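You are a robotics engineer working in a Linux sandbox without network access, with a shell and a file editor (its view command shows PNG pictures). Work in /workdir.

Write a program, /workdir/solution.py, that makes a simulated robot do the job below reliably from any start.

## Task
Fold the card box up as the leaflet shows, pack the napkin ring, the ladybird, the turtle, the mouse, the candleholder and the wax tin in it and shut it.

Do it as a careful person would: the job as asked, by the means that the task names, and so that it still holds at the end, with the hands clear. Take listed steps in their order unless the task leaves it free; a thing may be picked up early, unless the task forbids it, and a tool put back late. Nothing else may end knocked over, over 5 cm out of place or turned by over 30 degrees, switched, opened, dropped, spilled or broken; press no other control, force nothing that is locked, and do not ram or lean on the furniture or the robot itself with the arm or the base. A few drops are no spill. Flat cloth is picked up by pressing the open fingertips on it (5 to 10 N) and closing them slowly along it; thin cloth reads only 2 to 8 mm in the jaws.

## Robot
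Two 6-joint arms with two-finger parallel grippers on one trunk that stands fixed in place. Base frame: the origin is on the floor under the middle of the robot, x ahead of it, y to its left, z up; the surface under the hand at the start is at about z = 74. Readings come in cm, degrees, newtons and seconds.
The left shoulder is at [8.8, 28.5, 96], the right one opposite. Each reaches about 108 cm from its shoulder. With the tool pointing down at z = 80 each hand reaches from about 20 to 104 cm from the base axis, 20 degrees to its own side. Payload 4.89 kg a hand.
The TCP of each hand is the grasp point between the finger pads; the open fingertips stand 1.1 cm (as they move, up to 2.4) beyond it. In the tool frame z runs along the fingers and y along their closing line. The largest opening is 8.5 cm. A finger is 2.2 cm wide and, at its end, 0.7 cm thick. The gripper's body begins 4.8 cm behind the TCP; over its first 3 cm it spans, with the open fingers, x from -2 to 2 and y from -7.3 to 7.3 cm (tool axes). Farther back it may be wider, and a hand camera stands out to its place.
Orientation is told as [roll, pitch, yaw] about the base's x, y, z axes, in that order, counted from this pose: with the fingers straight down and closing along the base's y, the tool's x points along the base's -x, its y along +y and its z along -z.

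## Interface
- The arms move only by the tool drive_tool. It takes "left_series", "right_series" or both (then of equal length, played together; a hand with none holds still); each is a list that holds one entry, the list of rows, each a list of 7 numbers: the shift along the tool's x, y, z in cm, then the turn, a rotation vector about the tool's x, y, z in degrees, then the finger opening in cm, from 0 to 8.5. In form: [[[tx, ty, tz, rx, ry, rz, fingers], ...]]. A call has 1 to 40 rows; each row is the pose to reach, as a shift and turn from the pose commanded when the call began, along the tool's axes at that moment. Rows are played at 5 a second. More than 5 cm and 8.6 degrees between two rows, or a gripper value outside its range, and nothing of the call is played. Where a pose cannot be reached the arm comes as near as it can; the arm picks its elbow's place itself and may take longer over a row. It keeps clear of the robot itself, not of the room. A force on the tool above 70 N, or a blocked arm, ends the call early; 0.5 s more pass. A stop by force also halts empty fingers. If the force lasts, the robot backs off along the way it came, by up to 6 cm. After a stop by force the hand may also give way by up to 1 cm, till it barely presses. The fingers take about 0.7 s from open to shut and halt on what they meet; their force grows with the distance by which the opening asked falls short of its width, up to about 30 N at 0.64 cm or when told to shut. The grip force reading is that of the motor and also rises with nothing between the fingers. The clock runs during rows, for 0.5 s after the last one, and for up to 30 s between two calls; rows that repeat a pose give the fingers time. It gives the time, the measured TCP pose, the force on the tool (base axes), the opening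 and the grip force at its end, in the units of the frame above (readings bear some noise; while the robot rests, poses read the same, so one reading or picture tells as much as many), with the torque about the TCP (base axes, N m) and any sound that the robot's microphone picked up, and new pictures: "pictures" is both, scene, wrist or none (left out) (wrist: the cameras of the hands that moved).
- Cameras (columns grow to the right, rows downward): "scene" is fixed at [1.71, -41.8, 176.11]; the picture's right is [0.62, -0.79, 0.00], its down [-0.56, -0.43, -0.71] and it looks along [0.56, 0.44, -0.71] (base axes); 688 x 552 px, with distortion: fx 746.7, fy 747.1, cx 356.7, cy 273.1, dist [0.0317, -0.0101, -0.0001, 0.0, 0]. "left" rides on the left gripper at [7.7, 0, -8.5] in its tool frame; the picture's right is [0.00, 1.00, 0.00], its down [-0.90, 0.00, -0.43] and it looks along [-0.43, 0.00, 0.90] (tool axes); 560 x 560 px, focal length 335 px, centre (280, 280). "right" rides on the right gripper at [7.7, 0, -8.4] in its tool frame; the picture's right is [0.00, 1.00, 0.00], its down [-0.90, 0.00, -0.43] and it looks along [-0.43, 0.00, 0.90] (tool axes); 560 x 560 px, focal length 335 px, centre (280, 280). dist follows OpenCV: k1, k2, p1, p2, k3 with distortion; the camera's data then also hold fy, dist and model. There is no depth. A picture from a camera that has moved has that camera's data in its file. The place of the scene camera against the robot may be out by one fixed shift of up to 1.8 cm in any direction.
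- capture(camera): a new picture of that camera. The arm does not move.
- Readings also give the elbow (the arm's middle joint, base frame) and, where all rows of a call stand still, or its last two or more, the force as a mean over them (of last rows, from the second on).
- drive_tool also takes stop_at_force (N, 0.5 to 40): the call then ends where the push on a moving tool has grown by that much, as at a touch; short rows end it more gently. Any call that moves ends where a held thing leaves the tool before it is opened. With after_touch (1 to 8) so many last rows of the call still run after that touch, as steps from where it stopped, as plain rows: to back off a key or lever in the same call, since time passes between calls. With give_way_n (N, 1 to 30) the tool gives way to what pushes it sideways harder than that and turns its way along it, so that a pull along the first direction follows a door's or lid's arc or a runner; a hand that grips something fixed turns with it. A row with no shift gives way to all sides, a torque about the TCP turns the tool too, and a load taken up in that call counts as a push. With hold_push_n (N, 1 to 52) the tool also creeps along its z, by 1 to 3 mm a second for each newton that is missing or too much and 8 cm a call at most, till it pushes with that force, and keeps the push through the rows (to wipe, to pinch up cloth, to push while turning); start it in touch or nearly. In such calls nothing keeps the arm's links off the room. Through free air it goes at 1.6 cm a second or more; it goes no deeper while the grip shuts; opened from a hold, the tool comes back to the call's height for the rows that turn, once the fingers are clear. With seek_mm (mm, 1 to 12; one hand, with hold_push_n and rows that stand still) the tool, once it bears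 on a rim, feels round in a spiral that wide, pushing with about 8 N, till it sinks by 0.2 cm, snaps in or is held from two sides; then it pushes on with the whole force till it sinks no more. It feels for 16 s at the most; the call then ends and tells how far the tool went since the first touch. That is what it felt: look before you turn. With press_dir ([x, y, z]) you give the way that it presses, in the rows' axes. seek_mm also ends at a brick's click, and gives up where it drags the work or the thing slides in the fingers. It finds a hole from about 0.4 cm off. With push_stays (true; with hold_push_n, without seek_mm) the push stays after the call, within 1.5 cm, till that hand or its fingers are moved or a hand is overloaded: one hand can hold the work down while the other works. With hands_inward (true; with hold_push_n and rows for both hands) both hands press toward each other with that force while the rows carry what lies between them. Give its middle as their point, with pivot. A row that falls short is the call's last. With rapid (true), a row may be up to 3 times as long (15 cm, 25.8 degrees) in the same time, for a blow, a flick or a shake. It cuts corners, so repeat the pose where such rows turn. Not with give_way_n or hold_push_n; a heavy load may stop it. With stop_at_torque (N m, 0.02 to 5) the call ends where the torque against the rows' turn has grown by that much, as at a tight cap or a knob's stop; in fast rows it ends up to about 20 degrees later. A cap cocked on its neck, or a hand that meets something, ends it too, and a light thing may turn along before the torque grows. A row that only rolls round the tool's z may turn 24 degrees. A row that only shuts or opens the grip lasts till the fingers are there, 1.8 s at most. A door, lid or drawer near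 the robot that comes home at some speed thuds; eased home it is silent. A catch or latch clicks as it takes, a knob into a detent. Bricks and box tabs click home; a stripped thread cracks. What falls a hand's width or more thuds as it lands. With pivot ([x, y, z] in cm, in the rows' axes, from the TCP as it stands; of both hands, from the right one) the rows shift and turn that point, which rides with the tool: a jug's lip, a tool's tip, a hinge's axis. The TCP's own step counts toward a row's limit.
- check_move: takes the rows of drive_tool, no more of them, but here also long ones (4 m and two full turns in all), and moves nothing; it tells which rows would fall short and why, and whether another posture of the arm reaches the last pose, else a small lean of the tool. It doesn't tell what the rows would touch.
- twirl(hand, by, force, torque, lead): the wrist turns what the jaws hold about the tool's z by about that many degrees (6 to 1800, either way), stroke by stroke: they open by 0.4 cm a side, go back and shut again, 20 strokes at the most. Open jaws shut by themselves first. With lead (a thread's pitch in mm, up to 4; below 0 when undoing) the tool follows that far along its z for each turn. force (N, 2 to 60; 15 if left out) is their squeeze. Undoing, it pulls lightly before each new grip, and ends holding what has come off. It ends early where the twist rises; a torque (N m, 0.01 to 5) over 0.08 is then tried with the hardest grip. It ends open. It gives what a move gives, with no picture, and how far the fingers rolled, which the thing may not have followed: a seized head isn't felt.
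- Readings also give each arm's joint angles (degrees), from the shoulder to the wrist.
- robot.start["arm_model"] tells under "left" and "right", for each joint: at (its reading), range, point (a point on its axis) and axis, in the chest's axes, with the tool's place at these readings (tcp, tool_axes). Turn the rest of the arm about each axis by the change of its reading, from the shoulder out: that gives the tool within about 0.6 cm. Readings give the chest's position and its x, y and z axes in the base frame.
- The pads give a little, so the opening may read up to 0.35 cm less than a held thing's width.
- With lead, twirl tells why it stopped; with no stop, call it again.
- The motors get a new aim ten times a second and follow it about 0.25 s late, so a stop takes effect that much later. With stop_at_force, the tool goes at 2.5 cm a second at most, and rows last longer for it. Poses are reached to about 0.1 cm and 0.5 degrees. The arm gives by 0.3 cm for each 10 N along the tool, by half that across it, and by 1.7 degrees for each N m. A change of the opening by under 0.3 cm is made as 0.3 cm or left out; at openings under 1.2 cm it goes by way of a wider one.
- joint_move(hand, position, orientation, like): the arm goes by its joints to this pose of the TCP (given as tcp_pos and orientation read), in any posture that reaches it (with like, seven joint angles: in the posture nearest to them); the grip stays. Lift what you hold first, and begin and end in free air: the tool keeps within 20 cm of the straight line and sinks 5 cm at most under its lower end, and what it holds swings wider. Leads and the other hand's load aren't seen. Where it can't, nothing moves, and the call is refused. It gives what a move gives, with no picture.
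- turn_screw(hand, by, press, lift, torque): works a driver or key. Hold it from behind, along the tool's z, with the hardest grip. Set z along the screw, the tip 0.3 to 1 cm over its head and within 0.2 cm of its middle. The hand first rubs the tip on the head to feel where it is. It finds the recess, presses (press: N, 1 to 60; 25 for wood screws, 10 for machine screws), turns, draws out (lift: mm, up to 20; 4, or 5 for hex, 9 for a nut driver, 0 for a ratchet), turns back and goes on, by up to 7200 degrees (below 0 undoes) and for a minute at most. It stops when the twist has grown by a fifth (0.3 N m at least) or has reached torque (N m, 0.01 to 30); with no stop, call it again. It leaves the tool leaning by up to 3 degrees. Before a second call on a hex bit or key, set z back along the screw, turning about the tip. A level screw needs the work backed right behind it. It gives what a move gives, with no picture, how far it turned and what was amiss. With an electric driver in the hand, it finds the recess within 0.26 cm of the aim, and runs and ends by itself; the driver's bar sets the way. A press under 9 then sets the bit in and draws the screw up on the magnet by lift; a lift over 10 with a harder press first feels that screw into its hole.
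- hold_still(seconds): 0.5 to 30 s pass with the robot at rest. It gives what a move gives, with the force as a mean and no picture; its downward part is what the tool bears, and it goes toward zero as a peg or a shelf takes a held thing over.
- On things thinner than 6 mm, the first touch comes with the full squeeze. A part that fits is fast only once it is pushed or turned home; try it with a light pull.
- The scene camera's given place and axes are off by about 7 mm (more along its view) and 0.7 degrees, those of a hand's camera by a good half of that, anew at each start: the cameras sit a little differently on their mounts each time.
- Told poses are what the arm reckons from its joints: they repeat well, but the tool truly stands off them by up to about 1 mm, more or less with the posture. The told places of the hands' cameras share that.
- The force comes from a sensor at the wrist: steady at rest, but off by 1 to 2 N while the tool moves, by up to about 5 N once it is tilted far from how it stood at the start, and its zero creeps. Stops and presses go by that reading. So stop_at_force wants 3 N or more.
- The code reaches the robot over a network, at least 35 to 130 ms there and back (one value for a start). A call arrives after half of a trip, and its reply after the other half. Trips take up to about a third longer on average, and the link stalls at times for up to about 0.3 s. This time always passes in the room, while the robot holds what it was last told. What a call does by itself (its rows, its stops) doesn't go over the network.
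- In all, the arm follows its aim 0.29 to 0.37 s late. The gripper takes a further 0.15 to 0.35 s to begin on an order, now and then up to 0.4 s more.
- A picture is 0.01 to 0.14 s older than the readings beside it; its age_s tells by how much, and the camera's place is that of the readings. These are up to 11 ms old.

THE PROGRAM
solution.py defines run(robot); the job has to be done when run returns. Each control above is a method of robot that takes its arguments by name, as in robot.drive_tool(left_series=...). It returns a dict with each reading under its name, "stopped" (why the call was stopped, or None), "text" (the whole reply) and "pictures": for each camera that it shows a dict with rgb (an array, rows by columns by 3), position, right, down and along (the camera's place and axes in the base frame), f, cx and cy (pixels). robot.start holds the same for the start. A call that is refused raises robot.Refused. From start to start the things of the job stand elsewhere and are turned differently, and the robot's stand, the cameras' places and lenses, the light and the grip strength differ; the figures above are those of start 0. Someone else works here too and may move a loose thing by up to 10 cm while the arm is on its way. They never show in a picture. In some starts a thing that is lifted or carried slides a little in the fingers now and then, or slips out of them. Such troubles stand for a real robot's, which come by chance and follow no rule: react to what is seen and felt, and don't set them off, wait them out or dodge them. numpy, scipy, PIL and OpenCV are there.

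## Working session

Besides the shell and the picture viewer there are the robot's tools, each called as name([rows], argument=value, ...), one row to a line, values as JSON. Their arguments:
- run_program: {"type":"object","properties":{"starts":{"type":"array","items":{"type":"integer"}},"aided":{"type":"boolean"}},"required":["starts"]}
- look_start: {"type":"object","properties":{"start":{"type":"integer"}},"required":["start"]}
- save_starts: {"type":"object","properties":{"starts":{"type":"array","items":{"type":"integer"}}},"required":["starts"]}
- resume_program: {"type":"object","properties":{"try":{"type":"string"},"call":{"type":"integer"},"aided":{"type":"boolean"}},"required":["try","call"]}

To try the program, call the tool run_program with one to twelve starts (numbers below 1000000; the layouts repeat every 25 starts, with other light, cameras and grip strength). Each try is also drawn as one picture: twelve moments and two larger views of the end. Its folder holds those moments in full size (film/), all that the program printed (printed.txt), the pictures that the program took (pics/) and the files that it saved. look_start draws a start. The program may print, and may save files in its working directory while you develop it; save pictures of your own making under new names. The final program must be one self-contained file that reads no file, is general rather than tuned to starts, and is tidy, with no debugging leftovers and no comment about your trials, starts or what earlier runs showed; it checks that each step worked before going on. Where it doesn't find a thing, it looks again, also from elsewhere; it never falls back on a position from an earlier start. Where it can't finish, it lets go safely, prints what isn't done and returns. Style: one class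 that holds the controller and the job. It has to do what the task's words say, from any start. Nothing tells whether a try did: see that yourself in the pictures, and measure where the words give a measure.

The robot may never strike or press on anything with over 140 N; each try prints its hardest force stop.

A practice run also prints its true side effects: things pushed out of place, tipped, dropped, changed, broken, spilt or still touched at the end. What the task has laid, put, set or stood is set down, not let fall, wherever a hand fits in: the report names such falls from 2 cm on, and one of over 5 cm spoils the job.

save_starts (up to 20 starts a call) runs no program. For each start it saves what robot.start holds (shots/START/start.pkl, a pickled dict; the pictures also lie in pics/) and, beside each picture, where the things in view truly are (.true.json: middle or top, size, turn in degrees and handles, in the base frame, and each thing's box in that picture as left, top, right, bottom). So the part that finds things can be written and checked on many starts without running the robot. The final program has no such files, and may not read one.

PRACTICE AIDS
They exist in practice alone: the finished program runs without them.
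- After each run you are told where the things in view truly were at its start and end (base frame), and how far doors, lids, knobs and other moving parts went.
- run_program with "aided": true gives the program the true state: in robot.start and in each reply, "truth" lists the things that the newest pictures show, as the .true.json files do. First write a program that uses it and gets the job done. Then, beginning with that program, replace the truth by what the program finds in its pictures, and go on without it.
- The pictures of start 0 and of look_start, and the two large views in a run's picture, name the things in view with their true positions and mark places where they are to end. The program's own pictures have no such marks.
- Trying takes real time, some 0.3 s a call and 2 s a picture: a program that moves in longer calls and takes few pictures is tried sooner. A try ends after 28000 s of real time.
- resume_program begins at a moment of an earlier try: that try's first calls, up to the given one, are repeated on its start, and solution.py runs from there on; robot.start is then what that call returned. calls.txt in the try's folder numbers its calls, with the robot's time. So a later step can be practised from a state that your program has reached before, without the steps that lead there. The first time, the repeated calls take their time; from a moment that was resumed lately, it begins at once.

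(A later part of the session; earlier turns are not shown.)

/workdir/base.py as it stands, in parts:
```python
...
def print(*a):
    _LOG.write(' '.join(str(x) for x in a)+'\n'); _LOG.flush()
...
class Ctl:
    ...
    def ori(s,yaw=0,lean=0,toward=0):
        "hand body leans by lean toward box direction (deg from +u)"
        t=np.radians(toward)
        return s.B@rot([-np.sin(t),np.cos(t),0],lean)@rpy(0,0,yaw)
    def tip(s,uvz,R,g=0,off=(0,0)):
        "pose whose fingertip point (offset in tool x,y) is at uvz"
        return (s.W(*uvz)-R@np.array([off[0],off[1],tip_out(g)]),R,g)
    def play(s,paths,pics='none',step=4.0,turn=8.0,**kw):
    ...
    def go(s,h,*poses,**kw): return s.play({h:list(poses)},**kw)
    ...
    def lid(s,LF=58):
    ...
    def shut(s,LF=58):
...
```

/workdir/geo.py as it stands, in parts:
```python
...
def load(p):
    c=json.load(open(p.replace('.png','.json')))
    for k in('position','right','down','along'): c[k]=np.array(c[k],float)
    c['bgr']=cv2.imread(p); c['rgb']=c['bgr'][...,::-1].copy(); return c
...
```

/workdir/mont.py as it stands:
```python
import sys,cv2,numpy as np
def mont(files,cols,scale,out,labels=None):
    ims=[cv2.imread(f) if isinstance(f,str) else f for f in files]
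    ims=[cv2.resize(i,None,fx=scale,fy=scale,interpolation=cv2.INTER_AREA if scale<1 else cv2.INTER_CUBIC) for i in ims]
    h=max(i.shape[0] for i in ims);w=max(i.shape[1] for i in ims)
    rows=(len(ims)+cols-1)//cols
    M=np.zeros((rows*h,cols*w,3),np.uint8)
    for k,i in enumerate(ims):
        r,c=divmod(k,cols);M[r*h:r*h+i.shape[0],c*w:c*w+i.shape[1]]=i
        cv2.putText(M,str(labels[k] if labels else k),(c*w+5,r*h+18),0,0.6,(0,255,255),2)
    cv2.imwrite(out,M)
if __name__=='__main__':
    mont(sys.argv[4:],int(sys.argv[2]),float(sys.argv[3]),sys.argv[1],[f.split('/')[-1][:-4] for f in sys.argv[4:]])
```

resume_program(try="036_start3", call=173, aided=true)

```text
start 3: the program ran to its end; ended at 426 s after 33 calls; force stops 0; side effects: none; picture: runs/037_start3/film.png
truly, at the start (base frame, cm): card box middle [75.4, 12.0, 74.1], turned -6.0 degrees; napkin ring middle [67.6, -29.0, 75.0], turned 23.0 degrees; card box inside top [75.4, 12.2, 74.3], turned -6.0 degrees; ladybird middle [64.8, -10.8, 74.9], turned -47.0 degrees; turtle middle [84.8, -27.3, 74.9], turned -127.0 degrees; mouse middle [85.8, -11.8, 75.0], turned 107.0 degrees; candleholder middle [74.7, -22.2, 75.0], turned 144.0 degrees; wax tin middle [73.8, -13.3, 74.9], turned -23.0 degrees; card box left side middle [63.9, 13.1, 74.1], turned to 0.0 degrees (shut 90.0, open 0.0); card box left back ear middle [65.0, 24.1, 74.1], turned to 0.0 degrees (shut 90.0, open 0.0); card box left front ear middle [62.8, 1.9, 74.1], turned to -0.0 degrees (shut 90.0, open 0.0); card box left lid wing middle [67.0, 34.9, 74.1], turned to 0.0 degrees (shut 90.0, open 0.0); card box back wall middle [76.5, 23.0, 74.1], turned to -0.0 degrees (shut 90.0, open 0.0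); card box lid middle [77.5, 33.5, 74.1], turned to 0.0 degrees (shut 90.0, open 0.0); card box front wall middle [74.3, 1.0, 74.1], turned to -0.0 degrees (shut 90.0, open 0.0); card box wall top middle [74.1, -1.7, 74.1], turned to -0.0 degrees (shut 90.0, open 0.0)
truly, at the end (base frame, cm): napkin ring middle [67.6, -29.0, 75.0], turned 23.0 degrees; card box inside top [74.9, 11.1, 74.3], turned -5.0 degrees; ladybird middle [64.8, -10.8, 74.9], turned -47.0 degrees; turtle middle [84.8, -27.3, 74.9], turned -127.0 degrees; mouse middle [85.8, -11.8, 75.0], turned 107.0 degrees; candleholder middle [74.7, -22.2, 75.0], turned 144.0 degrees; wax tin middle [73.8, -13.3, 74.9], turned -23.0 degrees; card box lid middle [74.9, 11.7, 78.9], turned to 92.6 degrees (shut 90.0, open 0.0); card box wall top middle [74.1, 2.6, 79.0], turned to 82.8 degrees (shut 90.0, open 0.0); card box lid flap middle [74.2, 3.5, 77.0], turned to 87.0 degrees (shut 90.0, open 0.0); card box right lid wing middle [83.5, 10.6, 77.1], turned to 92.0 degrees (shut 90.0, open 0.0); card box left lid wing middle [66.3, 12.1, 77.1], turned to 91.7 degrees (shut 90.0, open 0.0); card box inner wall middle [74.2, 3.0, 76.7], turned to 96.2 degrees (shut 90.0, open 0.0); card box back wall middle [75.6, 19.7, 76.6], turned to 87.4 degrees (shut 90.0, open 0.0); card box front wall middle [74.1, 2.3, 76.6], turned to 89.4 degrees (shut 90.0, open 0.0); card box right side middle [84.0, 10.2, 76.6], turned to 89.9 degrees (shut 90.0, open 0.0)
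truly, parts that move: card box left side turns from 90 (shut) to 0 (open) degrees: 0 at the start, 0 to 90.1 on the way, 90 at the end; card box left back ear turns from 90 (shut) to 0 (open) degrees: 0 at the start, 0 to 0 on the way, 0 at the end; card box left front ear turns from 90 (shut) to 0 (open) degrees: -0 at the start, -0 to -0 on the way, -0 at the end; card box left lid wing turns from 90 (shut) to 0 (open) degrees: 0 at the start, 0 to 92 on the way, 91.7 at the end; card box back wall turns from 90 (shut) to 0 (open) degrees: -0 at the start, -0.1 to 90.6 on the way, 87.4 at the end; card box lid turns from 90 (shut) to 0 (open) degrees: 0 at the start, 0 to 92.6 on the way, 92.6 at the end; card box front wall turns from 90 (shut) to 0 (open) degrees: -0 at the start, -0 to 89.9 on the way, 89.4 at the end; card box wall top turns from 90 (shut) to 0 (open) degrees: -0 at the start, -0 to 82.8 on the way, 82.8 at the end
```

```bash
cd /workdir && ./L 300 | sed 's/LLW=92 //; s/RLW=92 //' ; ls runs/037*/pics; tail -1 runs/037*/calls.txt
```

```text
/workdir/runs/037_start3
free     t=370 l[ 0.03 34.06  8.05] F[-1.6 -5.4  5.5] g0.00/36 LID=2 LF=57 RBE=94 bw=22 box [74.9, 11.3] -5.0 
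under    t=372 l[ 0.03 26.52  1.52] F[-1.4 -5.   5.6] g0.00/36 BW=22 LID=2 LF=57 bw=22 box [74.9, 11.3] -5.0 
p35      t=374 l[ 0.02 24.42  9.96] F[-1.9 -4.5  5.3] g0.00/36 BW=33 LID=4 LF=57 bw=34 box [74.9, 11.3] -5.0 
p55      t=376 l[ 0.03 20.25 14.53] F[-1.3 -4.4  4.8] g0.00/36 BW=47 LID=8 LF=57 bw=48 box [74.9, 11.3] -5.0 1
p75      t=378 l[ 0.05 15.33 12.58] F[-1.9 -3.8  5.9] g4.39/0 BW=65 LID=11 LF=57 bw=65 box [74.9, 11.3] -5.0 
p98      t=380 l[ 0.09 10.67  8.5 ] F[-1.1 -4.2  6.5] g7.04/0 BW=88 LID=11 RBE=94 bw=88 box [74.9, 11.3] -5.0 
p120     t=382 l[0.07 8.29 7.85] F[-0.7 -2.8  6.7] g7.04/0 BW=91 LID=28 RBE=94 bw=91 box [74.9, 11.3] -5.0 
p138     t=384 l[0.07 6.52 6.73] F[-1.3 -2.8  6.7] g7.04/0 BW=91 LID=46 LF=57 RBE=94 bw=91 box [74.9, 11.3] -5.0 
k145     t=385 l[0.12 6.29 6.48] F[-2.  -2.7  6. ] g7.04/0 BW=91 LID=53 LF=57 RBE=94 bw=91 box [74.9, 11.3] -5.0 
k162     t=389 l[0.17 5.73 5.68] F[-1.1 -3.1  5.2] g7.04/1 BW=90 LID=68 LF=57 RBE=94 bw=91 box [74.9, 10.5] -5.0 
near     t=391 l[0.17 5.77 5.68] F[-0.9 -3.2  4.9] g7.04/1 r[  0.01 -10.38   9.12] F[-0.3 -2.2 -0.2] g0.00/33 BW=90 LID=68 LF=57 RBE=94 bw=91 box [74.9, 10.5] -5.0 
f80      t=392 l[0.15 5.75 5.63] F[-0.8 -2.   4.1] g7.04/0 r[ 0.01 -8.68  7.33] F[-0.6 -3.6  0.5] g0.00/33 BW=90 LID=71 LF=78 RBE=94 bw=90 box [74.9, 11.3] -5.0 
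f95      t=394 l[0.15 5.77 5.65] F[-0.8 -1.6  4.7] g7.04/0 r[-0.   -8.02  7.04] F[ 0.5 -4.6 -0.1] g0.00/33 BW=90 LID=72 LF=91 RBE=94 bw=90 box [74.9, 11.4] -5.0 
f110     t=396 l[0.15 5.83 5.64] F[-0.9 -0.6  4.7] g7.07/0 r[ 0.01 -7.36  6.89] F[-0.2 -5.1 -0.6] g0.00/33 BW=88 LID=74 LF=101 RBE=94 bw=88 box [74.9, 11.4] -5.0 
t165     t=397 l[0.16 5.71 5.52] F[-1.2 -0.1  3.7] g7.07/0 r[-0.   -7.52  6.08] F[-0.2 -4.5  0.5] g0.00/32 BW=88 LID=76 LF=100 RBE=94 bw=88 box [74.9, 11.4] -5.0 
t167     t=398 l[0.15 5.66 5.4 ] F[ 0.7 -0.   4.7] g7.07/1 r[ 0.01 -7.73  5.62] F[-0.5 -3.7 -0.7] g0.00/32 BW=88 LID=78 LF=97 RBE=94 bw=88 box [74.9, 11.4] -5.0 
t170     t=399 l[0.17 5.56 5.32] F[-0.9  0.   6.1] g7.07/2 r[-0.03 -7.92  5.58] F[-0.4 -2.5 -0.9] g0.00/32 BW=89 LID=80 LF=94 RBE=94 bw=89 box [74.9, 11.4] -5.0 
t173     t=401 l[0.17 5.45 5.06] F[-0.4 -0.9  4.7] g7.07/0 r[-0.03 -8.03  5.6 ] F[-0.2 -1.9 -0.6] g0.00/33 BW=87 LID=85 LF=92 RBE=93 bw=87 box [74.9, 11.1] -5.0 
off      t=402 l[0.17 5.47 5.01] F[-0.3 -0.6  4.9] g7.04/0 r[ -0.02 -11.02   6.98] F[-0.5 -1.8 -1.1] g0.00/32 BW=87 LID=86 LF=91 RBE=92 bw=87 box [74.9, 11.1] -5.0 
k176     t=403 l[0.17 5.43 4.88] F[-0.2 -0.8  3.5] g7.04/0 r[ -0.02 -11.03   6.98] F[-0.7 -1.7 -1. ] g0.00/33 BW=87 LID=88 LF=90 RBE=89 bw=87 box [74.9, 11.0] -5.0 
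k179     t=405 l[0.09 5.37 4.72] F[ 0.1 -1.1  3.1] g7.04/1 r[ -0.02 -11.03   6.98] F[-0.6 -1.6 -1.1] g0.00/33 BW=87 LID=91 LF=88 RBE=89 bw=88 box [74.8, 11.0] -5.0 
over     t=406 l[0.08 5.39 4.64] F[-0.6 -1.9  2.2] g7.04/1 r[-0.06 -7.18  6.94] F[-0.7 -1.6 -0.3] g0.00/32 BW=87 LID=92 LF=88 RBE=89 bw=87 box [74.9, 11.0] -5.0 
press    t=407 l[0.09 5.38 4.66] F[-0.5 -1.3  1.9] g7.04/0 r[ 0.04 -7.18  5.8 ] F[-0.5 -1.8  0. ] g0.00/33 BW=87 LID=92 LF=88 RBE=89 bw=87 box [74.9, 11.0] -5.0 
press    t=408 l[0.09 5.38 4.66] F[-0.4 -1.4  1.3] g7.04/0 r[ 0.04 -7.18  5.4 ] F[-0.3 -1.9  0.2] g0.00/33 BW=87 LID=92 LF=87 RBE=89 bw=87 box [74.9, 11.0] -5.0 
press    t=409 l[0.07 5.38 4.67] F[-0.5 -1.5  1. ] g7.04/0 r[ 0.04 -7.18  5.37] F[-2.  -2.6  6.7] g0.00/33 BW=87 LID=93 LF=87 RBE=89 bw=88 box [74.9, 11.0] -5.0 
left off t=411 l[ 0.04 13.98 20.09] F[ 0.1 -0.5 -0.4] g7.04/0 r[ 0.04 -7.17  5.36] F[-1.9 -2.2  7.9] g0.00/32 BW=87 LID=93 LF=87 bw=88 box [74.9, 11.0] -5.0 
up       t=412 l[ 0.07 13.96 20.04] F[ 0.3 -0.8 -0.4] g7.04/0 r[ 0.04 -7.21  5.96] F[-1.2 -1.4 -1.5] g0.00/32 BW=87 LID=93 LF=87 bw=88 box [74.9, 11.0] -5.0 
up       t=423 l[ 0.07 13.96 20.06] F[ 0.1 -0.4 -0.4] g7.04/0 r[ 0.06 -7.13 13.94] F[-0.6 -1.7 -1.4] g0.00/32 BW=87 LID=93 LF=87 bw=88 box [74.9, 11.0] -5.0 
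end      t=426 l[ 0.09  0.01 23.99] F[-0.1 -0.2 -0.7] g8.53/0 r[  0.11 -23.96  19.13] F[-0.4 -1.3 -0.5] g0.00/32 BW=87 LID=93 LF=87 bw=88 box [74.9, 11.0] -5.0 
252_left.json
252_left.png
252_scene.json
252_scene.png
206 426.4 s drive_tool
```

```bash
cd /workdir
cp base.py base_proven.py; python3 mont.py v/a.png 2 1 runs/037_start3/pics/252_left.png runs/037_start3/pics/252_scene.png
```

```text
(no output)
```

View /workdir/v/a.png

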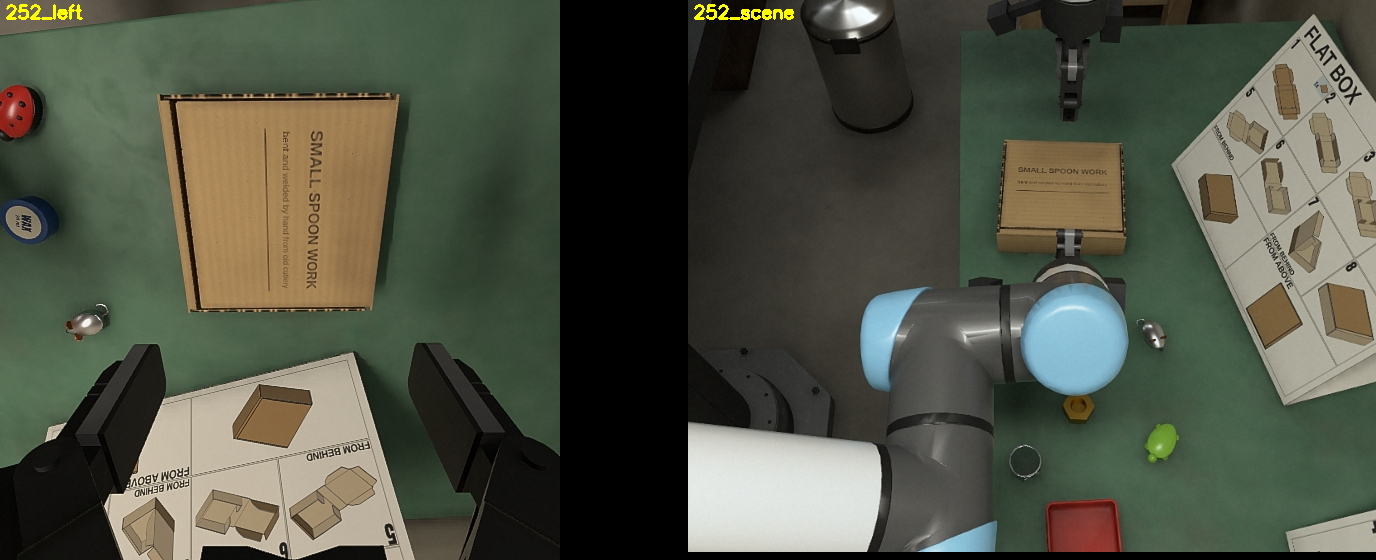

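```bash
cd /workdir && cat geo.py kin.py; python3 - <<'E'
import json,glob,pickle,numpy as np
print(open('shots/3/pics/'+[f for f in __import__('os').listdir('shots/3/pics') if 'scene.true' in f][0]).read()[:1500])
for s in range(25):
    T={}
    for f in glob.glob(f'shots/{s}/pics/*.true.json'):
        j=json.load(open(f)); j=j if isinstance(j,list) else j.get('things',j)
        for t in j: T[t['name']]=t
    b=T.get('card box'); st=pickle.load(open(f'shots/{s}/start.pkl','rb'))
    o=' '.join('%s(%.0f,%.0f)'%(n[:3],*T[n]['centre'][:2]) for n in ('napkin ring','ladybird','turtle','mouse','candleholder','wax tin') if n in T)
    print(s,b and (b['centre'],b['yaw'],b.get('size')),o, np.round(st['left_tcp_pos']),np.round(st['right_tcp_pos']))
E
```

```text
import json,numpy as np,cv2
def load(p):
    c=json.load(open(p.replace('.png','.json')))
    for k in('position','right','down','along'): c[k]=np.array(c[k],float)
    c['bgr']=cv2.imread(p); c['rgb']=c['bgr'][...,::-1].copy(); return c
def ray(c,u,v):
    x=(u-c['cx'])/c['f'];y=(v-c['cy'])/c.get('fy',c['f'])
    d=c['right']*x+c['down']*y+c['along'];return d/np.linalg.norm(d)
def onz(c,u,v,z):
    d=ray(c,u,v);return c['position']+d*(z-c['position'][2])/d[2]
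def tri(obs):
    A=np.zeros((3,3));b=np.zeros(3)
    for c,u,v in obs:
        d=ray(c,u,v);P=np.eye(3)-np.outer(d,d);A+=P;b+=P@c['position']
    return np.linalg.solve(A,b)
def proj(c,P):
    q=np.asarray(P,float)-c['position']
    z=q@c['along'];x=q@c['right']/z;y=q@c['down']/z
    if 'dist' in c:
        k=c['dist'];r2=x*x+y*y;s=1+k[0]*r2+k[1]*r2*r2;x=x*s;y=y*s
    return np.stack([c['cx']+c['f']*x,c['cy']+c.get('fy',c['f'])*y],-1)
import numpy as np,pickle
from scipy.spatial.transform import Rotation as Rot
def fk(m,q,chest=np.array([0,0,96.01])):
    R=np.eye(3); t=np.zeros(3); ax=[];pt=[]
    for i in (0,1,3,4,5,6):
        a=np.array(m['axis'][i]);c=np.array(m['point'][i])
        ax.append(R@a); pt.append(R@c+t)
        Q=Rot.from_rotvec(a*np.radians(q[i]-m['at'][i])).as_matrix()
        t=t+R@(c-Q@c); R=R@Q
    p=R@m['tcp']+t
    return p+chest,R@np.array(m['tool_axes']).T,np.array(ax),np.array(pt)+chest
{"time_s": 0.0, "things": [{"name": "card box", "centre": [75.4, 12.0, 74.1], "size": [18.3, 17.3, 0.3], "yaw": -6.0, "tilt": 0, "foot_top_z": [74.0, 74.3], "box": [313, 155, 437, 250]}, {"name": "napkin ring", "centre": [67.6, -29.0, 75.0], "size": [4.0, 4.2, 2.0], "yaw": 23.0, "tilt": 0, "foot_top_z": [74.0, 76.0], "box": [321, 444, 354, 482]}, {"name": "card box inside", "top": [75.4, 12.2, 74.3], "size": [15.6, 13.6], "yaw": -6.0}, {"name": "ladybird", "centre": [64.8, -10.8, 74.9], "size": [5.3, 3.0, 1.9], "yaw": -47.0, "tilt": 0, "foot_top_z": [74.0, 75.9], "box": [297, 319, 327, 348]}, {"name": "turtle", "centre": [84.8, -27.3, 74.9], "size": [5.7, 3.3, 1.9], "yaw": -127.0, "tilt": 0, "foot_top_z": [74.0, 75.9], "box": [456, 424, 491, 463]}, {"name": "mouse", "centre": [85.8, -11.8, 75.0], "size": [5.8, 3.1, 2.1], "yaw": 107.0, "tilt": 0, "foot_top_z": [74.0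, 76.1], "box": [448, 319, 479, 351]}, {"name": "candleholder", "centre": [74.7, -22.2, 75.0], "size": [3.6, 4.2, 2.0], "yaw": 144.0, "tilt": 0, "foot_top_z": [74.0, 76.0], "box": [374, 392, 407, 424]}, {"name": "wax tin", "centre": [73.8, -13.3, 74.9], "size": [4.4, 4.4, 1.9], "yaw": -23.0, "tilt": 0, "foot_top_z": [74.0, 75.9], "box": [362, 329, 395, 364]}, {"name": "card box left side", "centre": [63.9, 13.1, 74.1], "moves": "turns", "axis": [0.1, 1.0, 0.0], "pivot": [66.3, 12.9, 74.1], "now": 0.0, "shut_open": [90.0, 0.0], "box": [282, 155, 321, 244]}, {"name": "card box left back ear", "centre": [65.0, 24.1, 74
0 ([83.7, 30.4, 74.1], 18.0, [18.3, 17.3, 0.3]) nap(66,8) lad(99,-4) tur(72,-3) mou(89,-19) can(64,-16) wax(64,-3) [ 63.  40. 101.] [ 61. -27. 103.]
1 ([79.7, 4.7, 74.1], -25.0, [18.3, 17.3, 0.3]) nap(80,-23) lad(66,-19) tur(89,-23) mou(62,-26) can(82,-34) wax(72,-34) [ 64.  17. 101.] [ 58. -44. 102.]
2 ([80.5, 22.3, 74.1], 0.0, [18.3, 17.3, 0.3]) nap(62,-17) lad(86,-21) tur(95,-20) mou(88,-7) can(98,-5) wax(79,-4) [ 50.  24. 107.] [ 52. -20. 104.]
3 ([75.4, 12.0, 74.1], -6.0, [18.3, 17.3, 0.3]) nap(68,-29) lad(65,-11) tur(85,-27) mou(86,-12) can(75,-22) wax(74,-13) [57. 19. 98.] [ 51. -24. 108.]
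4 ([78.3, 2.2, 74.1], 27.0, [18.3, 17.3, 0.3]) nap(85,-29) lad(64,-27) tur(65,-19) mou(98,-22) can(73,-27) wax(86,-40) [ 64.  15. 102.] [ 53. -37. 108.]
5 ([80.0, 23.5, 74.1], -12.0, [18.3, 17.3, 0.3]) nap(93,-10) lad(90,-2) tur(97,1) mou(65,-8) can(76,-9) wax(84,-14) [ 62.  33. 103.] [ 63. -25. 107.]
6 ([76.0, 8.3, 74.1], -33.0, [18.3, 17.3, 0.3]) nap(86,-30) lad(73,-29) tur(79,-17) mou(67,-19) wax(97,-24) [ 55.  11. 104.] [ 64. -42.  99.]
7 ([80.9, 9.5, 74.1], -1.0, [18.3, 17.3, 0.3]) nap(73,-15) lad(64,-9) tur(97,-21) mou(96,-10) can(85,-22) wax(69,-29) [ 62.  17. 103.] [ 57. -34. 100.]
8 ([76.4, 15.9, 74.1], 13.0, [18.3, 17.3, 0.3]) nap(65,-32) lad(79,-12) tur(83,-20) mou(89,-10) can(66,-19) wax(93,-23) [ 63.  15. 103.] [ 51. -23. 102.]
9 ([81.4, 22.5, 74.1], 49.0, [18.3, 17.3, 0.3]) nap(64,0) lad(69,-18) tur(85,-20) mou(89,-10) can(96,-4) wax(87,-29) [ 67.  34. 101.] [ 69. -31. 105.]
10 ([81.3, 6.1, 74.1], 14.0, [18.3, 17.3, 0.3]) nap(64,-29) lad(84,-35) tur(94,-24) mou(80,-22) can(68,-20) wax(76,-34) [55. 11. 99.] [ 55. -38.  98.]
11 ([79.3, 1.1, 74.1], -15.0, [18.3, 17.3, 0.3]) nap(91,-37) lad(102,-22) tur(100,-31) mou(78,-34) can(93,-21) wax(84,-23) [ 55.  10. 106.] [ 53. -42. 104.]
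12 ([80.4, 9.1, 74.1], -1.0, [18.3, 17.3, 0.3]) nap(84,-16) lad(83,-25) tur(103,-1) mou(92,-23) can(74,-24) wax(110,-24) [ 53.  19. 101.] [ 59. -37. 108.]
13 ([79.5, 12.1, 74.1], 6.0, [18.3, 17.3, 0.3]) nap(82,-25) lad(71,-16) tur(86,-19) mou(100,-25) can(87,-13) wax(95,-16) [ 63.  22. 108.] [ 55. -34. 103.]
14 ([79.3, 12.4, 74.1], -6.0, [18.3, 17.3, 0.3]) nap(81,-16) lad(78,-25) tur(88,-34) mou(99,-28) can(67,-10) wax(88,-13) [60. 24. 99.] [ 63. -33. 101.]
15 ([79.8, 25.3, 74.1], 13.0, [18.3, 17.3, 0.3]) nap(67,-11) lad(91,-7) tur(96,5) mou(82,-3) can(85,-19) wax(70,-1) [ 67.  37. 101.] [ 67. -21. 101.]
16 ([84.3, 24.1, 74.1], 34.0, [18.3, 17.3, 0.3]) nap(97,-9) lad(74,-12) tur(67,10) mou(85,-9) can(75,6) wax(74,-4) [ 56.  29. 106.] [ 53. -18. 108.]
17 ([78.7, 22.2, 74.1], 28.0, [18.3, 17.3, 0.3]) nap(100,-24) lad(83,-13) tur(90,-1) mou(70,-10) can(97,-6) wax(81,-7) [ 62.  26. 102.] [ 56. -30. 106.]
18 ([78.0, 4.9, 74.1], -18.0, [18.3, 17.3, 0.3]) nap(70,-18) lad(72,-30) tur(96,-4) mou(94,-14) can(79,-23) wax(87,-28) [ 54.  14. 106.] [ 58. -32. 101.]
19 ([80.5, 17.2, 74.1], -4.0, [18.3, 17.3, 0.3]) nap(68,-24) lad(64,2) tur(81,-17) mou(102,-18) can(70,-14) wax(66,-5) [ 54.  15. 102.] [ 53. -19.  99.]
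20 ([74.0, 5.6, 74.1], 22.0, [18.3, 17.3, 0.3]) nap(96,-23) lad(79,-26) tur(65,-42) mou(83,-18) can(100,-31) wax(68,-20) [ 56.   5. 106.] [ 62. -46.  97.]
21 ([79.5, 23.3, 74.1], -7.0, [18.3, 17.3, 0.3]) nap(86,-1) lad(70,-2) tur(60,-25) mou(81,-12) can(88,-25) wax(68,-10) [ 51.  22. 107.] [ 66. -22. 104.]
22 ([83.1, 11.3, 74.1], 4.0, [18.3, 17.3, 0.3]) nap(65,-3) lad(89,-24) tur(68,-23) mou(78,-20) can(79,-12) wax(67,-17) [ 55.  12. 108.] [ 59. -32. 100.]
23 ([80.8, 12.1, 74.1], -2.0, [18.3, 17.3, 0.3]) nap(80,-15) lad(64,-21) tur(97,-28) mou(67,-10) can(85,-30) wax(78,-22) [ 57.  19. 107.] [ 65. -48.  99.]
24 ([80.1, 13.8, 74.1], 8.0, [18.3, 17.3, 0.3]) nap(103,-27) lad(94,-14) tur(86,-25) mou(83,-16) can(72,-14) wax(73,-26) [ 69.  22. 100.] [ 69. -32. 102.]
```

```bash
cd /workdir
cat base.py > solution.py; cat >> solution.py <<'E'
def run(robot):
    c=Ctl(robot); c.O=np.array([0,0,74.]); c.B=np.eye(3)
    P=lambda x,y,z,yaw=0,lean=0,g=8.5:(np.array([x,y,z],float),c.ori(yaw,lean,180),g)
    c.play({'left':[P(72,28,112)],'right':[P(72,-20,112)]},pics='both')
    c.play({'left':[P(72,28,112,0,25)],'right':[P(72,-20,112,0,25)]},pics='wrist')
    b=c.T['card box']; x,y=b['centre'][:2]
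    c.go('left',P(76,y+8,100,-75),pics='wrist')
    c.go('left',P(74,y+4,98,70),pics='wrist')
    c.play({'left':[P(62,50,110)],'right':[P(72,y-16,100)]})
    robot.capture(camera='right')
    c.go('right',P(72,y-12,98,80),pics='wrist')
    c.go('right',P(76,-18,96,0,10),pics='wrist')
E
```

```text
(no output)
```

run_program(starts=[0,1,2,4,5,6,9,11,12,16,20,22], aided=true)

```text
start 0: the program ran to its end; ended at 19 s after 8 calls; force stops 0; side effects: none; picture: runs/038_start0/film.png
truly, at the start (base frame, cm): card box middle [83.7, 30.4, 74.1], turned 18.0 degrees; napkin ring middle [65.7, 8.3, 75.0], turned 157.0 degrees; card box inside top [83.7, 30.6, 74.3], turned 18.0 degrees; ladybird middle [99.0, -4.1, 74.9], turned 5.0 degrees; turtle middle [71.8, -3.1, 74.9], turned 63.0 degrees; mouse middle [88.8, -19.3, 75.0], turned -171.0 degrees; candleholder middle [63.7, -16.0, 75.0], turned -150.0 degrees; wax tin middle [64.2, -3.3, 74.9], turned 175.0 degrees; card box left back ear middle [69.3, 37.3, 74.1], turned to 0.0 degrees (shut 90.0, open 0.0); card box left lid wing middle [66.8, 48.0, 74.1], turned to 0.0 degrees (shut 90.0, open 0.0); card box left side middle [72.7, 26.8, 74.1], turned to 0.0 degrees (shut 90.0, open 0.0); card box back wall middle [80.3, 40.9, 74.1], turned to -0.0 degrees (shut 90.0, open 0.0); tray middle [74.0, -24.5, 75.2], turned -90.0 degrees; card box lid middle [77.0, 50.9, 74.1], turned to 0.0 degrees (shut 90.0, open 0.0); card box lid flap middle [73.8, 60.5, 74.1], turned to 0.0 degrees (shut 90.0, open 0.0); card box left front ear middle [76.2, 16.1, 74.1], turned to -0.0 degrees (shut 90.0, open 0.0)
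truly, at the end (base frame, cm): card box middle [83.7, 30.4, 74.1], turned 18.0 degrees; card box inside top [83.7, 30.6, 74.3], turned 18.0 degrees; ladybird middle [99.0, -4.1, 74.9], turned 5.0 degrees; turtle middle [71.8, -3.1, 74.9], turned 63.0 degrees; mouse middle [88.8, -19.3, 75.0], turned -171.0 degrees; candleholder middle [63.7, -16.0, 75.0], turned -150.0 degrees; wax tin middle [64.2, -3.3, 74.9], turned 175.0 degrees; tray middle [74.0, -24.5, 75.2], turned -90.0 degrees; card box left lid wing middle [66.8, 48.0, 74.1], turned to 0.0 degrees (shut 90.0, open 0.0); card box left back ear middle [69.3, 37.3, 74.1], turned to 0.0 degrees (shut 90.0, open 0.0); card box lid middle [77.0, 50.9, 74.1], turned to 0.0 degrees (shut 90.0, open 0.0); card box lid flap middle [73.8, 60.5, 74.1], turned to 0.0 degrees (shut 90.0, open 0.0); card box left front ear middle [76.2, 16.1, 74.1], turned to -0.0 degrees (shut 90.0, open 0.0); card box back wall middle [80.3, 40.9, 74.1], turned to -0.0 degrees (shut 90.0, open 0.0); card box inner wall middle [88.8, 14.7, 74.1], turned to 0.0 degrees (shut 90.0, open 0.0); leaflet middle [107.9, -44.5, 87.3], turned -90.0 degrees
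truly, parts that move: card box left back ear turns from 90 (shut) to 0 (open) degrees: 0 at the start, 0 to 0 on the way, 0 at the end; card box left lid wing turns from 90 (shut) to 0 (open) degrees: 0 at the start, 0 to 0 on the way, 0 at the end; card box left side turns from 90 (shut) to 0 (open) degrees: 0 at the start, 0 to 0 on the way, 0 at the end; card box back wall turns from 90 (shut) to 0 (open) degrees: -0 at the start, -0 to -0 on the way, -0 at the end; card box lid turns from 90 (shut) to 0 (open) degrees: 0 at the start, 0 to 0 on the way, 0 at the end; card box lid flap turns from 90 (shut) to 0 (open) degrees: 0 at the start, 0 to 0 on the way, 0 at the end; card box left front ear turns from 90 (shut) to 0 (open) degrees: -0 at the start, -0 to -0 on the way, -0 at the end; card box front wall turns from 90 (shut) to 0 (open) degrees: -0 at the start, -0 to -0 on the way, -0 at the end

start 1: the program ran to its end; ended at 22 s after 8 calls; force stops 0; side effects: none; picture: runs/038_start1/film.png
truly, at the start (base frame, cm): card box middle [79.7, 4.7, 74.1], turned -25.0 degrees; napkin ring middle [79.5, -23.4, 75.0], turned 107.0 degrees; card box inside top [79.8, 4.9, 74.3], turned -25.0 degrees; ladybird middle [65.8, -19.0, 74.9], turned 178.0 degrees; turtle middle [88.8, -23.0, 74.9], turned 168.0 degrees; mouse middle [61.5, -25.9, 75.0], turned 140.0 degrees; candleholder middle [82.1, -33.8, 75.0], turned -10.0 degrees; wax tin middle [72.1, -34.3, 74.9], turned 76.0 degrees; card box left side middle [69.2, 9.6, 74.1], turned to 0.0 degrees (shut 90.0, open 0.0); card box left back ear middle [73.9, 19.6, 74.1], turned to 0.0 degrees (shut 90.0, open 0.0); tray middle [74.0, -44.5, 75.2], turned -90.0 degrees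; card box left front ear middle [64.5, -0.6, 74.1], turned to -0.0 degrees (shut 90.0, open 0.0); card box left lid wing middle [79.4, 29.1, 74.1], turned to 0.0 degrees (shut 90.0, open 0.0); card box back wall middle [84.4, 14.8, 74.1], turned to -0.0 degrees (shut 90.0, open 0.0); card box front wall middle [75.1, -5.3, 74.1], turned to -0.0 degrees (shut 90.0, open 0.0); card box lid middle [88.8, 24.3, 74.1], turned to 0.0 degrees (shut 90.0, open 0.0)
truly, at the end (base frame, cm): card box middle [79.7, 4.7, 74.1], turned -25.0 degrees; napkin ring middle [79.5, -23.4, 75.0], turned 107.0 degrees; card box inside top [79.8, 4.9, 74.3], turned -25.0 degrees; ladybird middle [65.8, -19.0, 74.9], turned 178.0 degrees; turtle middle [88.8, -23.0, 74.9], turned 168.0 degrees; candleholder middle [82.1, -33.8, 75.0], turned -10.0 degrees; wax tin middle [72.1, -34.3, 74.9], turned 76.0 degrees; card box inner wall middle [72.8, -10.2, 74.1], turned to 0.0 degrees (shut 90.0, open 0.0); card box wall top middle [73.9, -7.8, 74.1], turned to -0.0 degrees (shut 90.0, open 0.0); card box right front ear middle [85.5, -10.3, 74.1], turned to -0.0 degrees (shut 90.0, open 0.0); card box front wall middle [75.1, -5.3, 74.1], turned to -0.0 degrees (shut 90.0, open 0.0); card box left front ear middle [64.5, -0.6, 74.1], turned to -0.0 degrees (shut 90.0, open 0.0); card box right side middle [90.2, -0.1, 74.1], turned to 0.0 degrees (shut 90.0, open 0.0); tray middle [74.0, -44.5, 75.2], turned -90.0 degrees; card box left side middle [69.2, 9.6, 74.1], turned to 0.0 degrees (shut 90.0, open 0.0); leaflet middle [108.6, -5.3, 87.3], turned -95.0 degrees
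truly, parts that move: card box left side turns from 90 (shut) to 0 (open) degrees: 0 at the start, 0 to 0 on the way, 0 at the end; card box left back ear turns from 90 (shut) to 0 (open) degrees: 0 at the start, 0 to 0 on the way, 0 at the end; card box left front ear turns from 90 (shut) to 0 (open) degrees: -0 at the start, -0 to -0 on the way, -0 at the end; card box left lid wing turns from 90 (shut) to 0 (open) degrees: 0 at the start, 0 to 0 on the way, 0 at the end; card box back wall turns from 90 (shut) to 0 (open) degrees: -0 at the start, -0 to -0 on the way, -0 at the end; card box front wall turns from 90 (shut) to 0 (open) degrees: -0 at the start, -0 to -0 on the way, -0 at the end; card box lid turns from 90 (shut) to 0 (open) degrees: 0 at the start, 0 to 0 on the way, 0 at the end; card box inner wall turns from 90 (shut) to 0 (open) degrees: 0 at the start, 0 to 0 on the way, 0 at the end

start 2: the program ran to its end; ended at 19 s after 8 calls; force stops 0; side effects: none; picture: runs/038_start2/film.png
truly, at the start (base frame, cm): card box middle [80.5, 22.3, 74.1], turned 0.0 degrees; napkin ring middle [62.5, -16.6, 75.0], turned -166.0 degrees; card box inside top [80.5, 22.5, 74.3], turned 0.0 degrees; ladybird middle [86.3, -20.9, 74.9], turned 113.0 degrees; turtle middle [94.6, -19.6, 74.9], turned 41.0 degrees; mouse middle [88.0, -6.6, 75.0], turned -83.0 degrees; candleholder middle [98.0, -5.0, 75.0], turned -10.0 degrees; wax tin middle [78.8, -4.2, 74.9], turned 121.0 degrees; tray middle [74.0, -29.5, 75.2], turned -90.0 degrees; card box left side middle [69.0, 22.4, 74.1], turned to 0.0 degrees (shut 90.0, open 0.0); card box left back ear middle [69.1, 33.4, 74.1], turned to 0.0 degrees (shut 90.0, open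 0.0); card box left front ear middle [68.9, 11.2, 74.1], turned to -0.0 degrees (shut 90.0, open 0.0); card box left lid wing middle [70.1, 44.3, 74.1], turned to 0.0 degrees (shut 90.0, open 0.0)
truly, at the end (base frame, cm): card box middle [80.5, 22.3, 74.1], turned 0.0 degrees; napkin ring middle [62.5, -16.6, 75.0], turned -166.0 degrees; card box inside top [80.5, 22.5, 74.3], turned 0.0 degrees; ladybird middle [86.3, -20.9, 74.9], turned 113.0 degrees; turtle middle [94.6, -19.6, 74.9], turned 41.0 degrees; mouse middle [88.0, -6.6, 75.0], turned -83.0 degrees; candleholder middle [98.0, -5.0, 75.0], turned -10.0 degrees; wax tin middle [78.8, -4.2, 74.9], turned 121.0 degrees; tray middle [74.0, -29.5, 75.2], turned -90.0 degrees; card box inner wall middle [80.4, 5.8, 74.1], turned to 0.0 degrees (shut 90.0, open 0.0); card box wall top middle [80.4, 8.5, 74.1], turned to -0.0 degrees (shut 90.0, open 0.0); card box front wall middle [80.5, 11.2, 74.1], turned to -0.0 degrees (shut 90.0, open 0.0); card box left front ear middle [68.9, 11.2, 74.1], turned to -0.0 degrees (shut 90.0, open 0.0); card box left lid wing middle [70.1, 44.3, 74.1], turned to 0.0 degrees (shut 90.0, open 0.0); card box right front ear middle [92.0, 11.0, 74.1], turned to -0.0 degrees (shut 90.0, open 0.0); card box left back ear middle [69.1, 33.4, 74.1], turned to 0.0 degrees (shut 90.0, open 0.0)
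truly, parts that move: card box left side turns from 90 (shut) to 0 (open) degrees: 0 at the start, 0 to 0 on the way, 0 at the end; card box left back ear turns from 90 (shut) to 0 (open) degrees: 0 at the start, 0 to 0 on the way, 0 at the end; card box left front ear turns from 90 (shut) to 0 (open) degrees: -0 at the start, -0 to -0 on the way, -0 at the end; card box left lid wing turns from 90 (shut) to 0 (open) degrees: 0 at the start, 0 to 0 on the way, 0 at the end; card box back wall turns from 90 (shut) to 0 (open) degrees: -0 at the start, -0 to -0 on the way, -0 at the end; card box lid turns from 90 (shut) to 0 (open) degrees: 0 at the start, 0 to 0 on the way, 0 at the end; card box front wall turns from 90 (shut) to 0 (open) degrees: -0 at the start, -0 to -0 on the way, -0 at the end; card box right back ear turns from 90 (shut) to 0 (open) degrees: 0 at the start, 0 to 0 on the way, 0 at the end

start 4: the program ran to its end; ended at 24 s after 8 calls; force stops 0; side effects: none; picture: runs/038_start4/film.png
truly, at the start (base frame, cm): card box middle [78.3, 2.2, 74.1], turned 27.0 degrees; napkin ring middle [84.6, -28.7, 75.0], turned 150.0 degrees; card box inside top [78.2, 2.4, 74.3], turned 27.0 degrees; ladybird middle [63.5, -27.0, 74.9], turned -180.0 degrees; turtle middle [64.9, -19.4, 74.9], turned 33.0 degrees; mouse middle [98.0, -22.0, 75.0], turned -124.0 degrees; candleholder middle [72.7, -27.4, 75.0], turned 31.0 degrees; wax tin middle [85.6, -40.0, 74.9], turned 178.0 degrees; card box left lid wing middle [58.9, 16.9, 74.1], turned to 0.0 degrees (shut 90.0, open 0.0); card box lid middle [68.4, 21.5, 74.1], turned to 0.0 degrees (shut 90.0, open 0.0); card box left back ear middle [63.0, 6.7, 74.1],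 turned to 0.0 degrees (shut 90.0, open 0.0); card box back wall middle [73.2, 12.1, 74.1], turned to -0.0 degrees (shut 90.0, open 0.0); card box lid flap middle [63.8, 30.4, 74.1], turned to 0.0 degrees (shut 90.0, open 0.0); card box right lid wing middle [77.6, 26.6, 74.1], turned to 0.0 degrees (shut 90.0, open 0.0); card box left side middle [68.0, -3.1, 74.1], turned to 0.0 degrees (shut 90.0, open 0.0); card box right back ear middle [83.5, 17.3, 74.1], turned to 0.0 degrees (shut 90.0, open 0.0)
truly, at the end (base frame, cm): card box middle [78.3, 2.2, 74.1], turned 27.0 degrees; napkin ring middle [84.6, -28.7, 75.0], turned 150.0 degrees; card box inside top [78.2, 2.4, 74.3], turned 27.0 degrees; ladybird middle [63.5, -27.0, 74.9], turned -180.0 degrees; turtle middle [64.9, -19.4, 74.9], turned 33.0 degrees; mouse middle [98.0, -22.0, 75.0], turned -124.0 degrees; candleholder middle [72.7, -27.4, 75.0], turned 31.0 degrees; wax tin middle [85.6, -40.0, 74.9], turned 178.0 degrees; card box left front ear middle [73.2, -13.1, 74.1], turned to -0.0 degrees (shut 90.0, open 0.0); card box inner wall middle [85.9, -12.5, 74.1], turned to -0.0 degrees (shut 90.0, open 0.0); card box wall top middle [84.6, -10.1, 74.1], turned to -0.0 degrees (shut 90.0, open 0.0); card box front wall middle [83.4, -7.6, 74.1], turned to -0.0 degrees (shut 90.0, open 0.0); card box left side middle [68.0, -3.1, 74.1], turned to 0.0 degrees (shut 90.0, open 0.0); card box right front ear middle [93.7, -2.5, 74.1], turned to -0.0 degrees (shut 90.0, open 0.0); tray middle [74.0, -44.5, 75.2], turned -90.0 degrees; card box left back ear middle [63.0, 6.7, 74.1], turned to 0.0 degrees (shut 90.0, open 0.0)
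truly, parts that move: card box left lid wing turns from 90 (shut) to 0 (open) degrees: 0 at the start, 0 to 0 on the way, 0 at the end; card box lid turns from 90 (shut) to 0 (open) degrees: 0 at the start, 0 to 0 on the way, 0 at the end; card box left back ear turns from 90 (shut) to 0 (open) degrees: 0 at the start, 0 to 0 on the way, 0 at the end; card box back wall turns from 90 (shut) to 0 (open) degrees: -0 at the start, -0 to -0 on the way, -0 at the end; card box lid flap turns from 90 (shut) to 0 (open) degrees: 0 at the start, 0 to 0 on the way, 0 at the end; card box right lid wing turns from 90 (shut) to 0 (open) degrees: 0 at the start, 0 to 0 on the way, 0 at the end; card box left side turns from 90 (shut) to 0 (open) degrees: 0 at the start, 0 to 0 on the way, 0 at the end; card box right back ear turns from 90 (shut) to 0 (open) degrees: 0 at the start, 0 to 0 on the way, 0 at the end

start 5: the program ran to its end; ended at 19 s after 8 calls; force stops 0; side effects: none; picture: runs/038_start5/film.png
truly, at the start (base frame, cm): card box middle [80.0, 23.5, 74.1], turned -12.0 degrees; napkin ring middle [93.0, -9.9, 75.0], turned 135.0 degrees; card box inside top [80.0, 23.7, 74.3], turned -12.0 degrees; ladybird middle [89.5, -1.9, 74.9], turned 158.0 degrees; turtle middle [96.9, 0.9, 74.9], turned -90.0 degrees; mouse middle [65.2, -7.9, 75.0], turned 25.0 degrees; candleholder middle [75.8, -8.8, 75.0], turned -146.0 degrees; wax tin middle [84.1, -13.9, 74.9], turned -166.0 degrees; card box left side middle [68.7, 25.9, 74.1], turned to 0.0 degrees (shut 90.0, open 0.0); card box left back ear middle [71.0, 36.7, 74.1], turned to 0.0 degrees (shut 90.0, open 0.0); tray middle [74.0, -24.5, 75.2], turned -90.0 degrees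; card box left front ear middle [66.4, 14.9, 74.1], turned to -0.0 degrees (shut 90.0, open 0.0); card box left lid wing middle [74.2, 47.2, 74.1], turned to 0.0 degrees (shut 90.0, open 0.0); card box back wall middle [82.3, 34.4, 74.1], turned to -0.0 degrees (shut 90.0, open 0.0); card box front wall middle [77.7, 12.7, 74.1], turned to -0.0 degrees (shut 90.0, open 0.0); card box lid middle [84.5, 44.7, 74.1], turned to 0.0 degrees (shut 90.0, open 0.0)
truly, at the end (base frame, cm): card box middle [80.0, 23.5, 74.1], turned -12.0 degrees; napkin ring middle [93.0, -9.9, 75.0], turned 135.0 degrees; card box inside top [80.0, 23.7, 74.3], turned -12.0 degrees; ladybird middle [89.5, -1.9, 74.9], turned 158.0 degrees; turtle middle [96.9, 0.9, 74.9], turned -90.0 degrees; mouse middle [65.2, -7.9, 75.0], turned 25.0 degrees; candleholder middle [75.8, -8.8, 75.0], turned -146.0 degrees; wax tin middle [84.1, -13.9, 74.9], turned -166.0 degrees; tray middle [74.0, -24.5, 75.2], turned -90.0 degrees; card box inner wall middle [76.6, 7.4, 74.1], turned to 0.0 degrees (shut 90.0, open 0.0); card box wall top middle [77.1, 10.0, 74.1], turned to -0.0 degrees (shut 90.0, open 0.0); card box front wall middle [77.7, 12.7, 74.1], turned to -0.0 degrees (shut 90.0, open 0.0); card box right front ear middle [89.0, 10.1, 74.1], turned to -0.0 degrees (shut 90.0, open 0.0); card box left lid wing middle [74.2, 47.2, 74.1], turned to 0.0 degrees (shut 90.0, open 0.0); card box left back ear middle [71.0, 36.7, 74.1], turned to 0.0 degrees (shut 90.0, open 0.0); card box left front ear middle [66.4, 14.9, 74.1], turned to -0.0 degrees (shut 90.0, open 0.0)
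truly, parts that move: card box left side turns from 90 (shut) to 0 (open) degrees: 0 at the start, 0 to 0 on the way, 0 at the end; card box left back ear turns from 90 (shut) to 0 (open) degrees: 0 at the start, 0 to 0 on the way, 0 at the end; card box left front ear turns from 90 (shut) to 0 (open) degrees: -0 at the start, -0 to -0 on the way, -0 at the end; card box left lid wing turns from 90 (shut) to 0 (open) degrees: 0 at the start, 0 to 0 on the way, 0 at the end; card box back wall turns from 90 (shut) to 0 (open) degrees: -0 at the start, -0 to -0 on the way, -0 at the end; card box front wall turns from 90 (shut) to 0 (open) degrees: -0 at the start, -0 to -0 on the way, -0 at the end; card box lid turns from 90 (shut) to 0 (open) degrees: 0 at the start, 0 to 0 on the way, 0 at the end; card box wall top turns from 90 (shut) to 0 (open) degrees: -0 at the start, -0 to -0 on the way, -0 at the end

start 6: the program ran to its end; ended at 23 s after 8 calls; force stops 0; side effects: none; picture: runs/038_start6/film.png
truly, at the start (base frame, cm): card box middle [76.0, 8.3, 74.1], turned -33.0 degrees; napkin ring middle [86.5, -30.4, 75.0], turned 167.0 degrees; card box inside top [76.1, 8.4, 74.3], turned -33.0 degrees; ladybird middle [73.4, -29.0, 74.9], turned -148.0 degrees; turtle middle [79.3, -16.9, 74.9], turned -32.0 degrees; mouse middle [66.9, -19.3, 75.0], turned -38.0 degrees; wax tin middle [97.0, -23.5, 74.9], turned 81.0 degrees; tray middle [74.0, -44.5, 75.2], turned -90.0 degrees; card box left front ear middle [60.2, 5.2, 74.1], turned to -0.0 degrees (shut 90.0, open 0.0); card box left side middle [66.4, 14.6, 74.1], turned to 0.0 degrees (shut 90.0, open 0.0); card box front wall middle [69.9, -1.0, 74.1], turned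 to -0.0 degrees (shut 90.0, open 0.0); card box wall top middle [68.4, -3.3, 74.1], turned to -0.0 degrees (shut 90.0, open 0.0); card box inner wall middle [66.9, -5.5, 74.1], turned to 0.0 degrees (shut 90.0, open 0.0); card box left back ear middle [72.5, 23.8, 74.1], turned to 0.0 degrees (shut 90.0, open 0.0); card box back wall middle [82.1, 17.5, 74.1], turned to -0.0 degrees (shut 90.0, open 0.0); card box right front ear middle [79.5, -7.5, 74.1], turned to -0.0 degrees (shut 90.0, open 0.0)
truly, at the end (base frame, cm): card box middle [76.0, 8.3, 74.1], turned -33.0 degrees; napkin ring middle [86.5, -30.4, 75.0], turned 167.0 degrees; card box inside top [76.1, 8.4, 74.3], turned -33.0 degrees; ladybird middle [73.4, -29.0, 74.9], turned -148.0 degrees; turtle middle [79.3, -16.9, 74.9], turned -32.0 degrees; mouse middle [66.9, -19.3, 75.0], turned -38.0 degrees; candleholder middle [87.4, -19.8, 75.0], turned -2.0 degrees; wax tin middle [97.0, -23.5, 74.9], turned 81.0 degrees; card box right front ear middle [79.5, -7.5, 74.1], turned to -0.0 degrees (shut 90.0, open 0.0); card box inner wall middle [66.9, -5.5, 74.1], turned to 0.0 degrees (shut 90.0, open 0.0); card box wall top middle [68.4, -3.3, 74.1], turned to -0.0 degrees (shut 90.0, open 0.0); card box front wall middle [69.9, -1.0, 74.1], turned to -0.0 degrees (shut 90.0, open 0.0); card box right side middle [85.7, 1.9, 74.1], turned to 0.0 degrees (shut 90.0, open 0.0); tray middle [74.0, -44.5, 75.2], turned -90.0 degrees; card box left front ear middle [60.2, 5.2, 74.1], turned to -0.0 degrees (shut 90.0, open 0.0); card box right back ear middle [91.7, 11.1, 74.1], turned to 0.0 degrees (shut 90.0, open 0.0)
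truly, parts that move: card box left front ear turns from 90 (shut) to 0 (open) degrees: -0 at the start, -0 to -0 on the way, -0 at the end; card box left side turns from 90 (shut) to 0 (open) degrees: 0 at the start, 0 to 0 on the way, 0 at the end; card box front wall turns from 90 (shut) to 0 (open) degrees: -0 at the start, -0 to -0 on the way, -0 at the end; card box wall top turns from 90 (shut) to 0 (open) degrees: -0 at the start, -0 to -0 on the way, -0 at the end; card box inner wall turns from 90 (shut) to 0 (open) degrees: 0 at the start, 0 to 0 on the way, 0 at the end; card box left back ear turns from 90 (shut) to 0 (open) degrees: 0 at the start, 0 to 0 on the way, 0 at the end; card box back wall turns from 90 (shut) to 0 (open) degrees: -0 at the start, -0 to -0 on the way, -0 at the end; card box right front ear turns from 90 (shut) to 0 (open) degrees: -0 at the start, -0 to -0 on the way, -0 at the end

start 9: the program ran to its end; ended at 19 s after 8 calls; force stops 0; side effects: none; picture: runs/038_start9/film.png
truly, at the start (base frame, cm): card box middle [81.4, 22.5, 74.1], turned 49.0 degrees; napkin ring middle [64.3, 0.4, 75.0], turned 57.0 degrees; card box inside top [81.3, 22.7, 74.3], turned 49.0 degrees; ladybird middle [68.8, -18.0, 74.9], turned -57.0 degrees; turtle middle [85.3, -19.6, 74.9], turned -150.0 degrees; mouse middle [89.0, -10.5, 75.0], turned 83.0 degrees; candleholder middle [95.8, -4.1, 75.0], turned -172.0 degrees; wax tin middle [86.6, -28.7, 74.9], turned -74.0 degrees; card box lid middle [65.2, 36.9, 74.1], turned to -0.0 degrees (shut 90.0, open 0.0); card box back wall middle [73.1, 29.9, 74.1], turned to -0.0 degrees (shut 90.0, open 0.0); card box left lid wing middle [58.0, 29.1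, 74.1], turned to 0.0 degrees (shut 90.0, open 0.0); card box right lid wing middle [71.9, 45.0, 74.1], turned to 0.0 degrees (shut 90.0, open 0.0); card box left back ear middle [65.5, 21.2, 74.1], turned to 0.0 degrees (shut 90.0, open 0.0); card box lid flap middle [57.6, 43.5, 74.1], turned to 0.0 degrees (shut 90.0, open 0.0); card box right back ear middle [80.8, 38.5, 74.1], turned to 0.0 degrees (shut 90.0, open 0.0); tray middle [74.0, -34.5, 75.2], turned -90.0 degrees
truly, at the end (base frame, cm): card box middle [81.4, 22.5, 74.1], turned 49.0 degrees; napkin ring middle [64.3, 0.4, 75.0], turned 57.0 degrees; card box inside top [81.3, 22.7, 74.3], turned 49.0 degrees; ladybird middle [68.8, -18.0, 74.9], turned -57.0 degrees; turtle middle [85.3, -19.6, 74.9], turned -150.0 degrees; mouse middle [89.0, -10.5, 75.0], turned 83.0 degrees; candleholder middle [95.8, -4.1, 75.0], turned -172.0 degrees; wax tin middle [86.6, -28.7, 74.9], turned -74.0 degrees; tray middle [74.0, -34.5, 75.2], turned -90.0 degrees; card box left front ear middle [82.2, 6.4, 74.1], turned to -0.0 degrees (shut 90.0, open 0.0); card box lid flap middle [57.6, 43.5, 74.1], turned to 0.0 degrees (shut 90.0, open 0.0); card box right lid wing middle [71.9, 45.0, 74.1], turned to 0.0 degrees (shut 90.0, open 0.0); card box lid middle [65.2, 36.9, 74.1], turned to -0.0 degrees (shut 90.0, open 0.0); card box left side middle [73.8, 13.9, 74.1], turned to 0.0 degrees (shut 90.0, open 0.0); card box inner wall middle [93.8, 11.6, 74.1], turned to -0.0 degrees (shut 90.0, open 0.0); card box wall top middle [91.8, 13.4, 74.1], turned to -0.0 degrees (shut 90.0, open 0.0)
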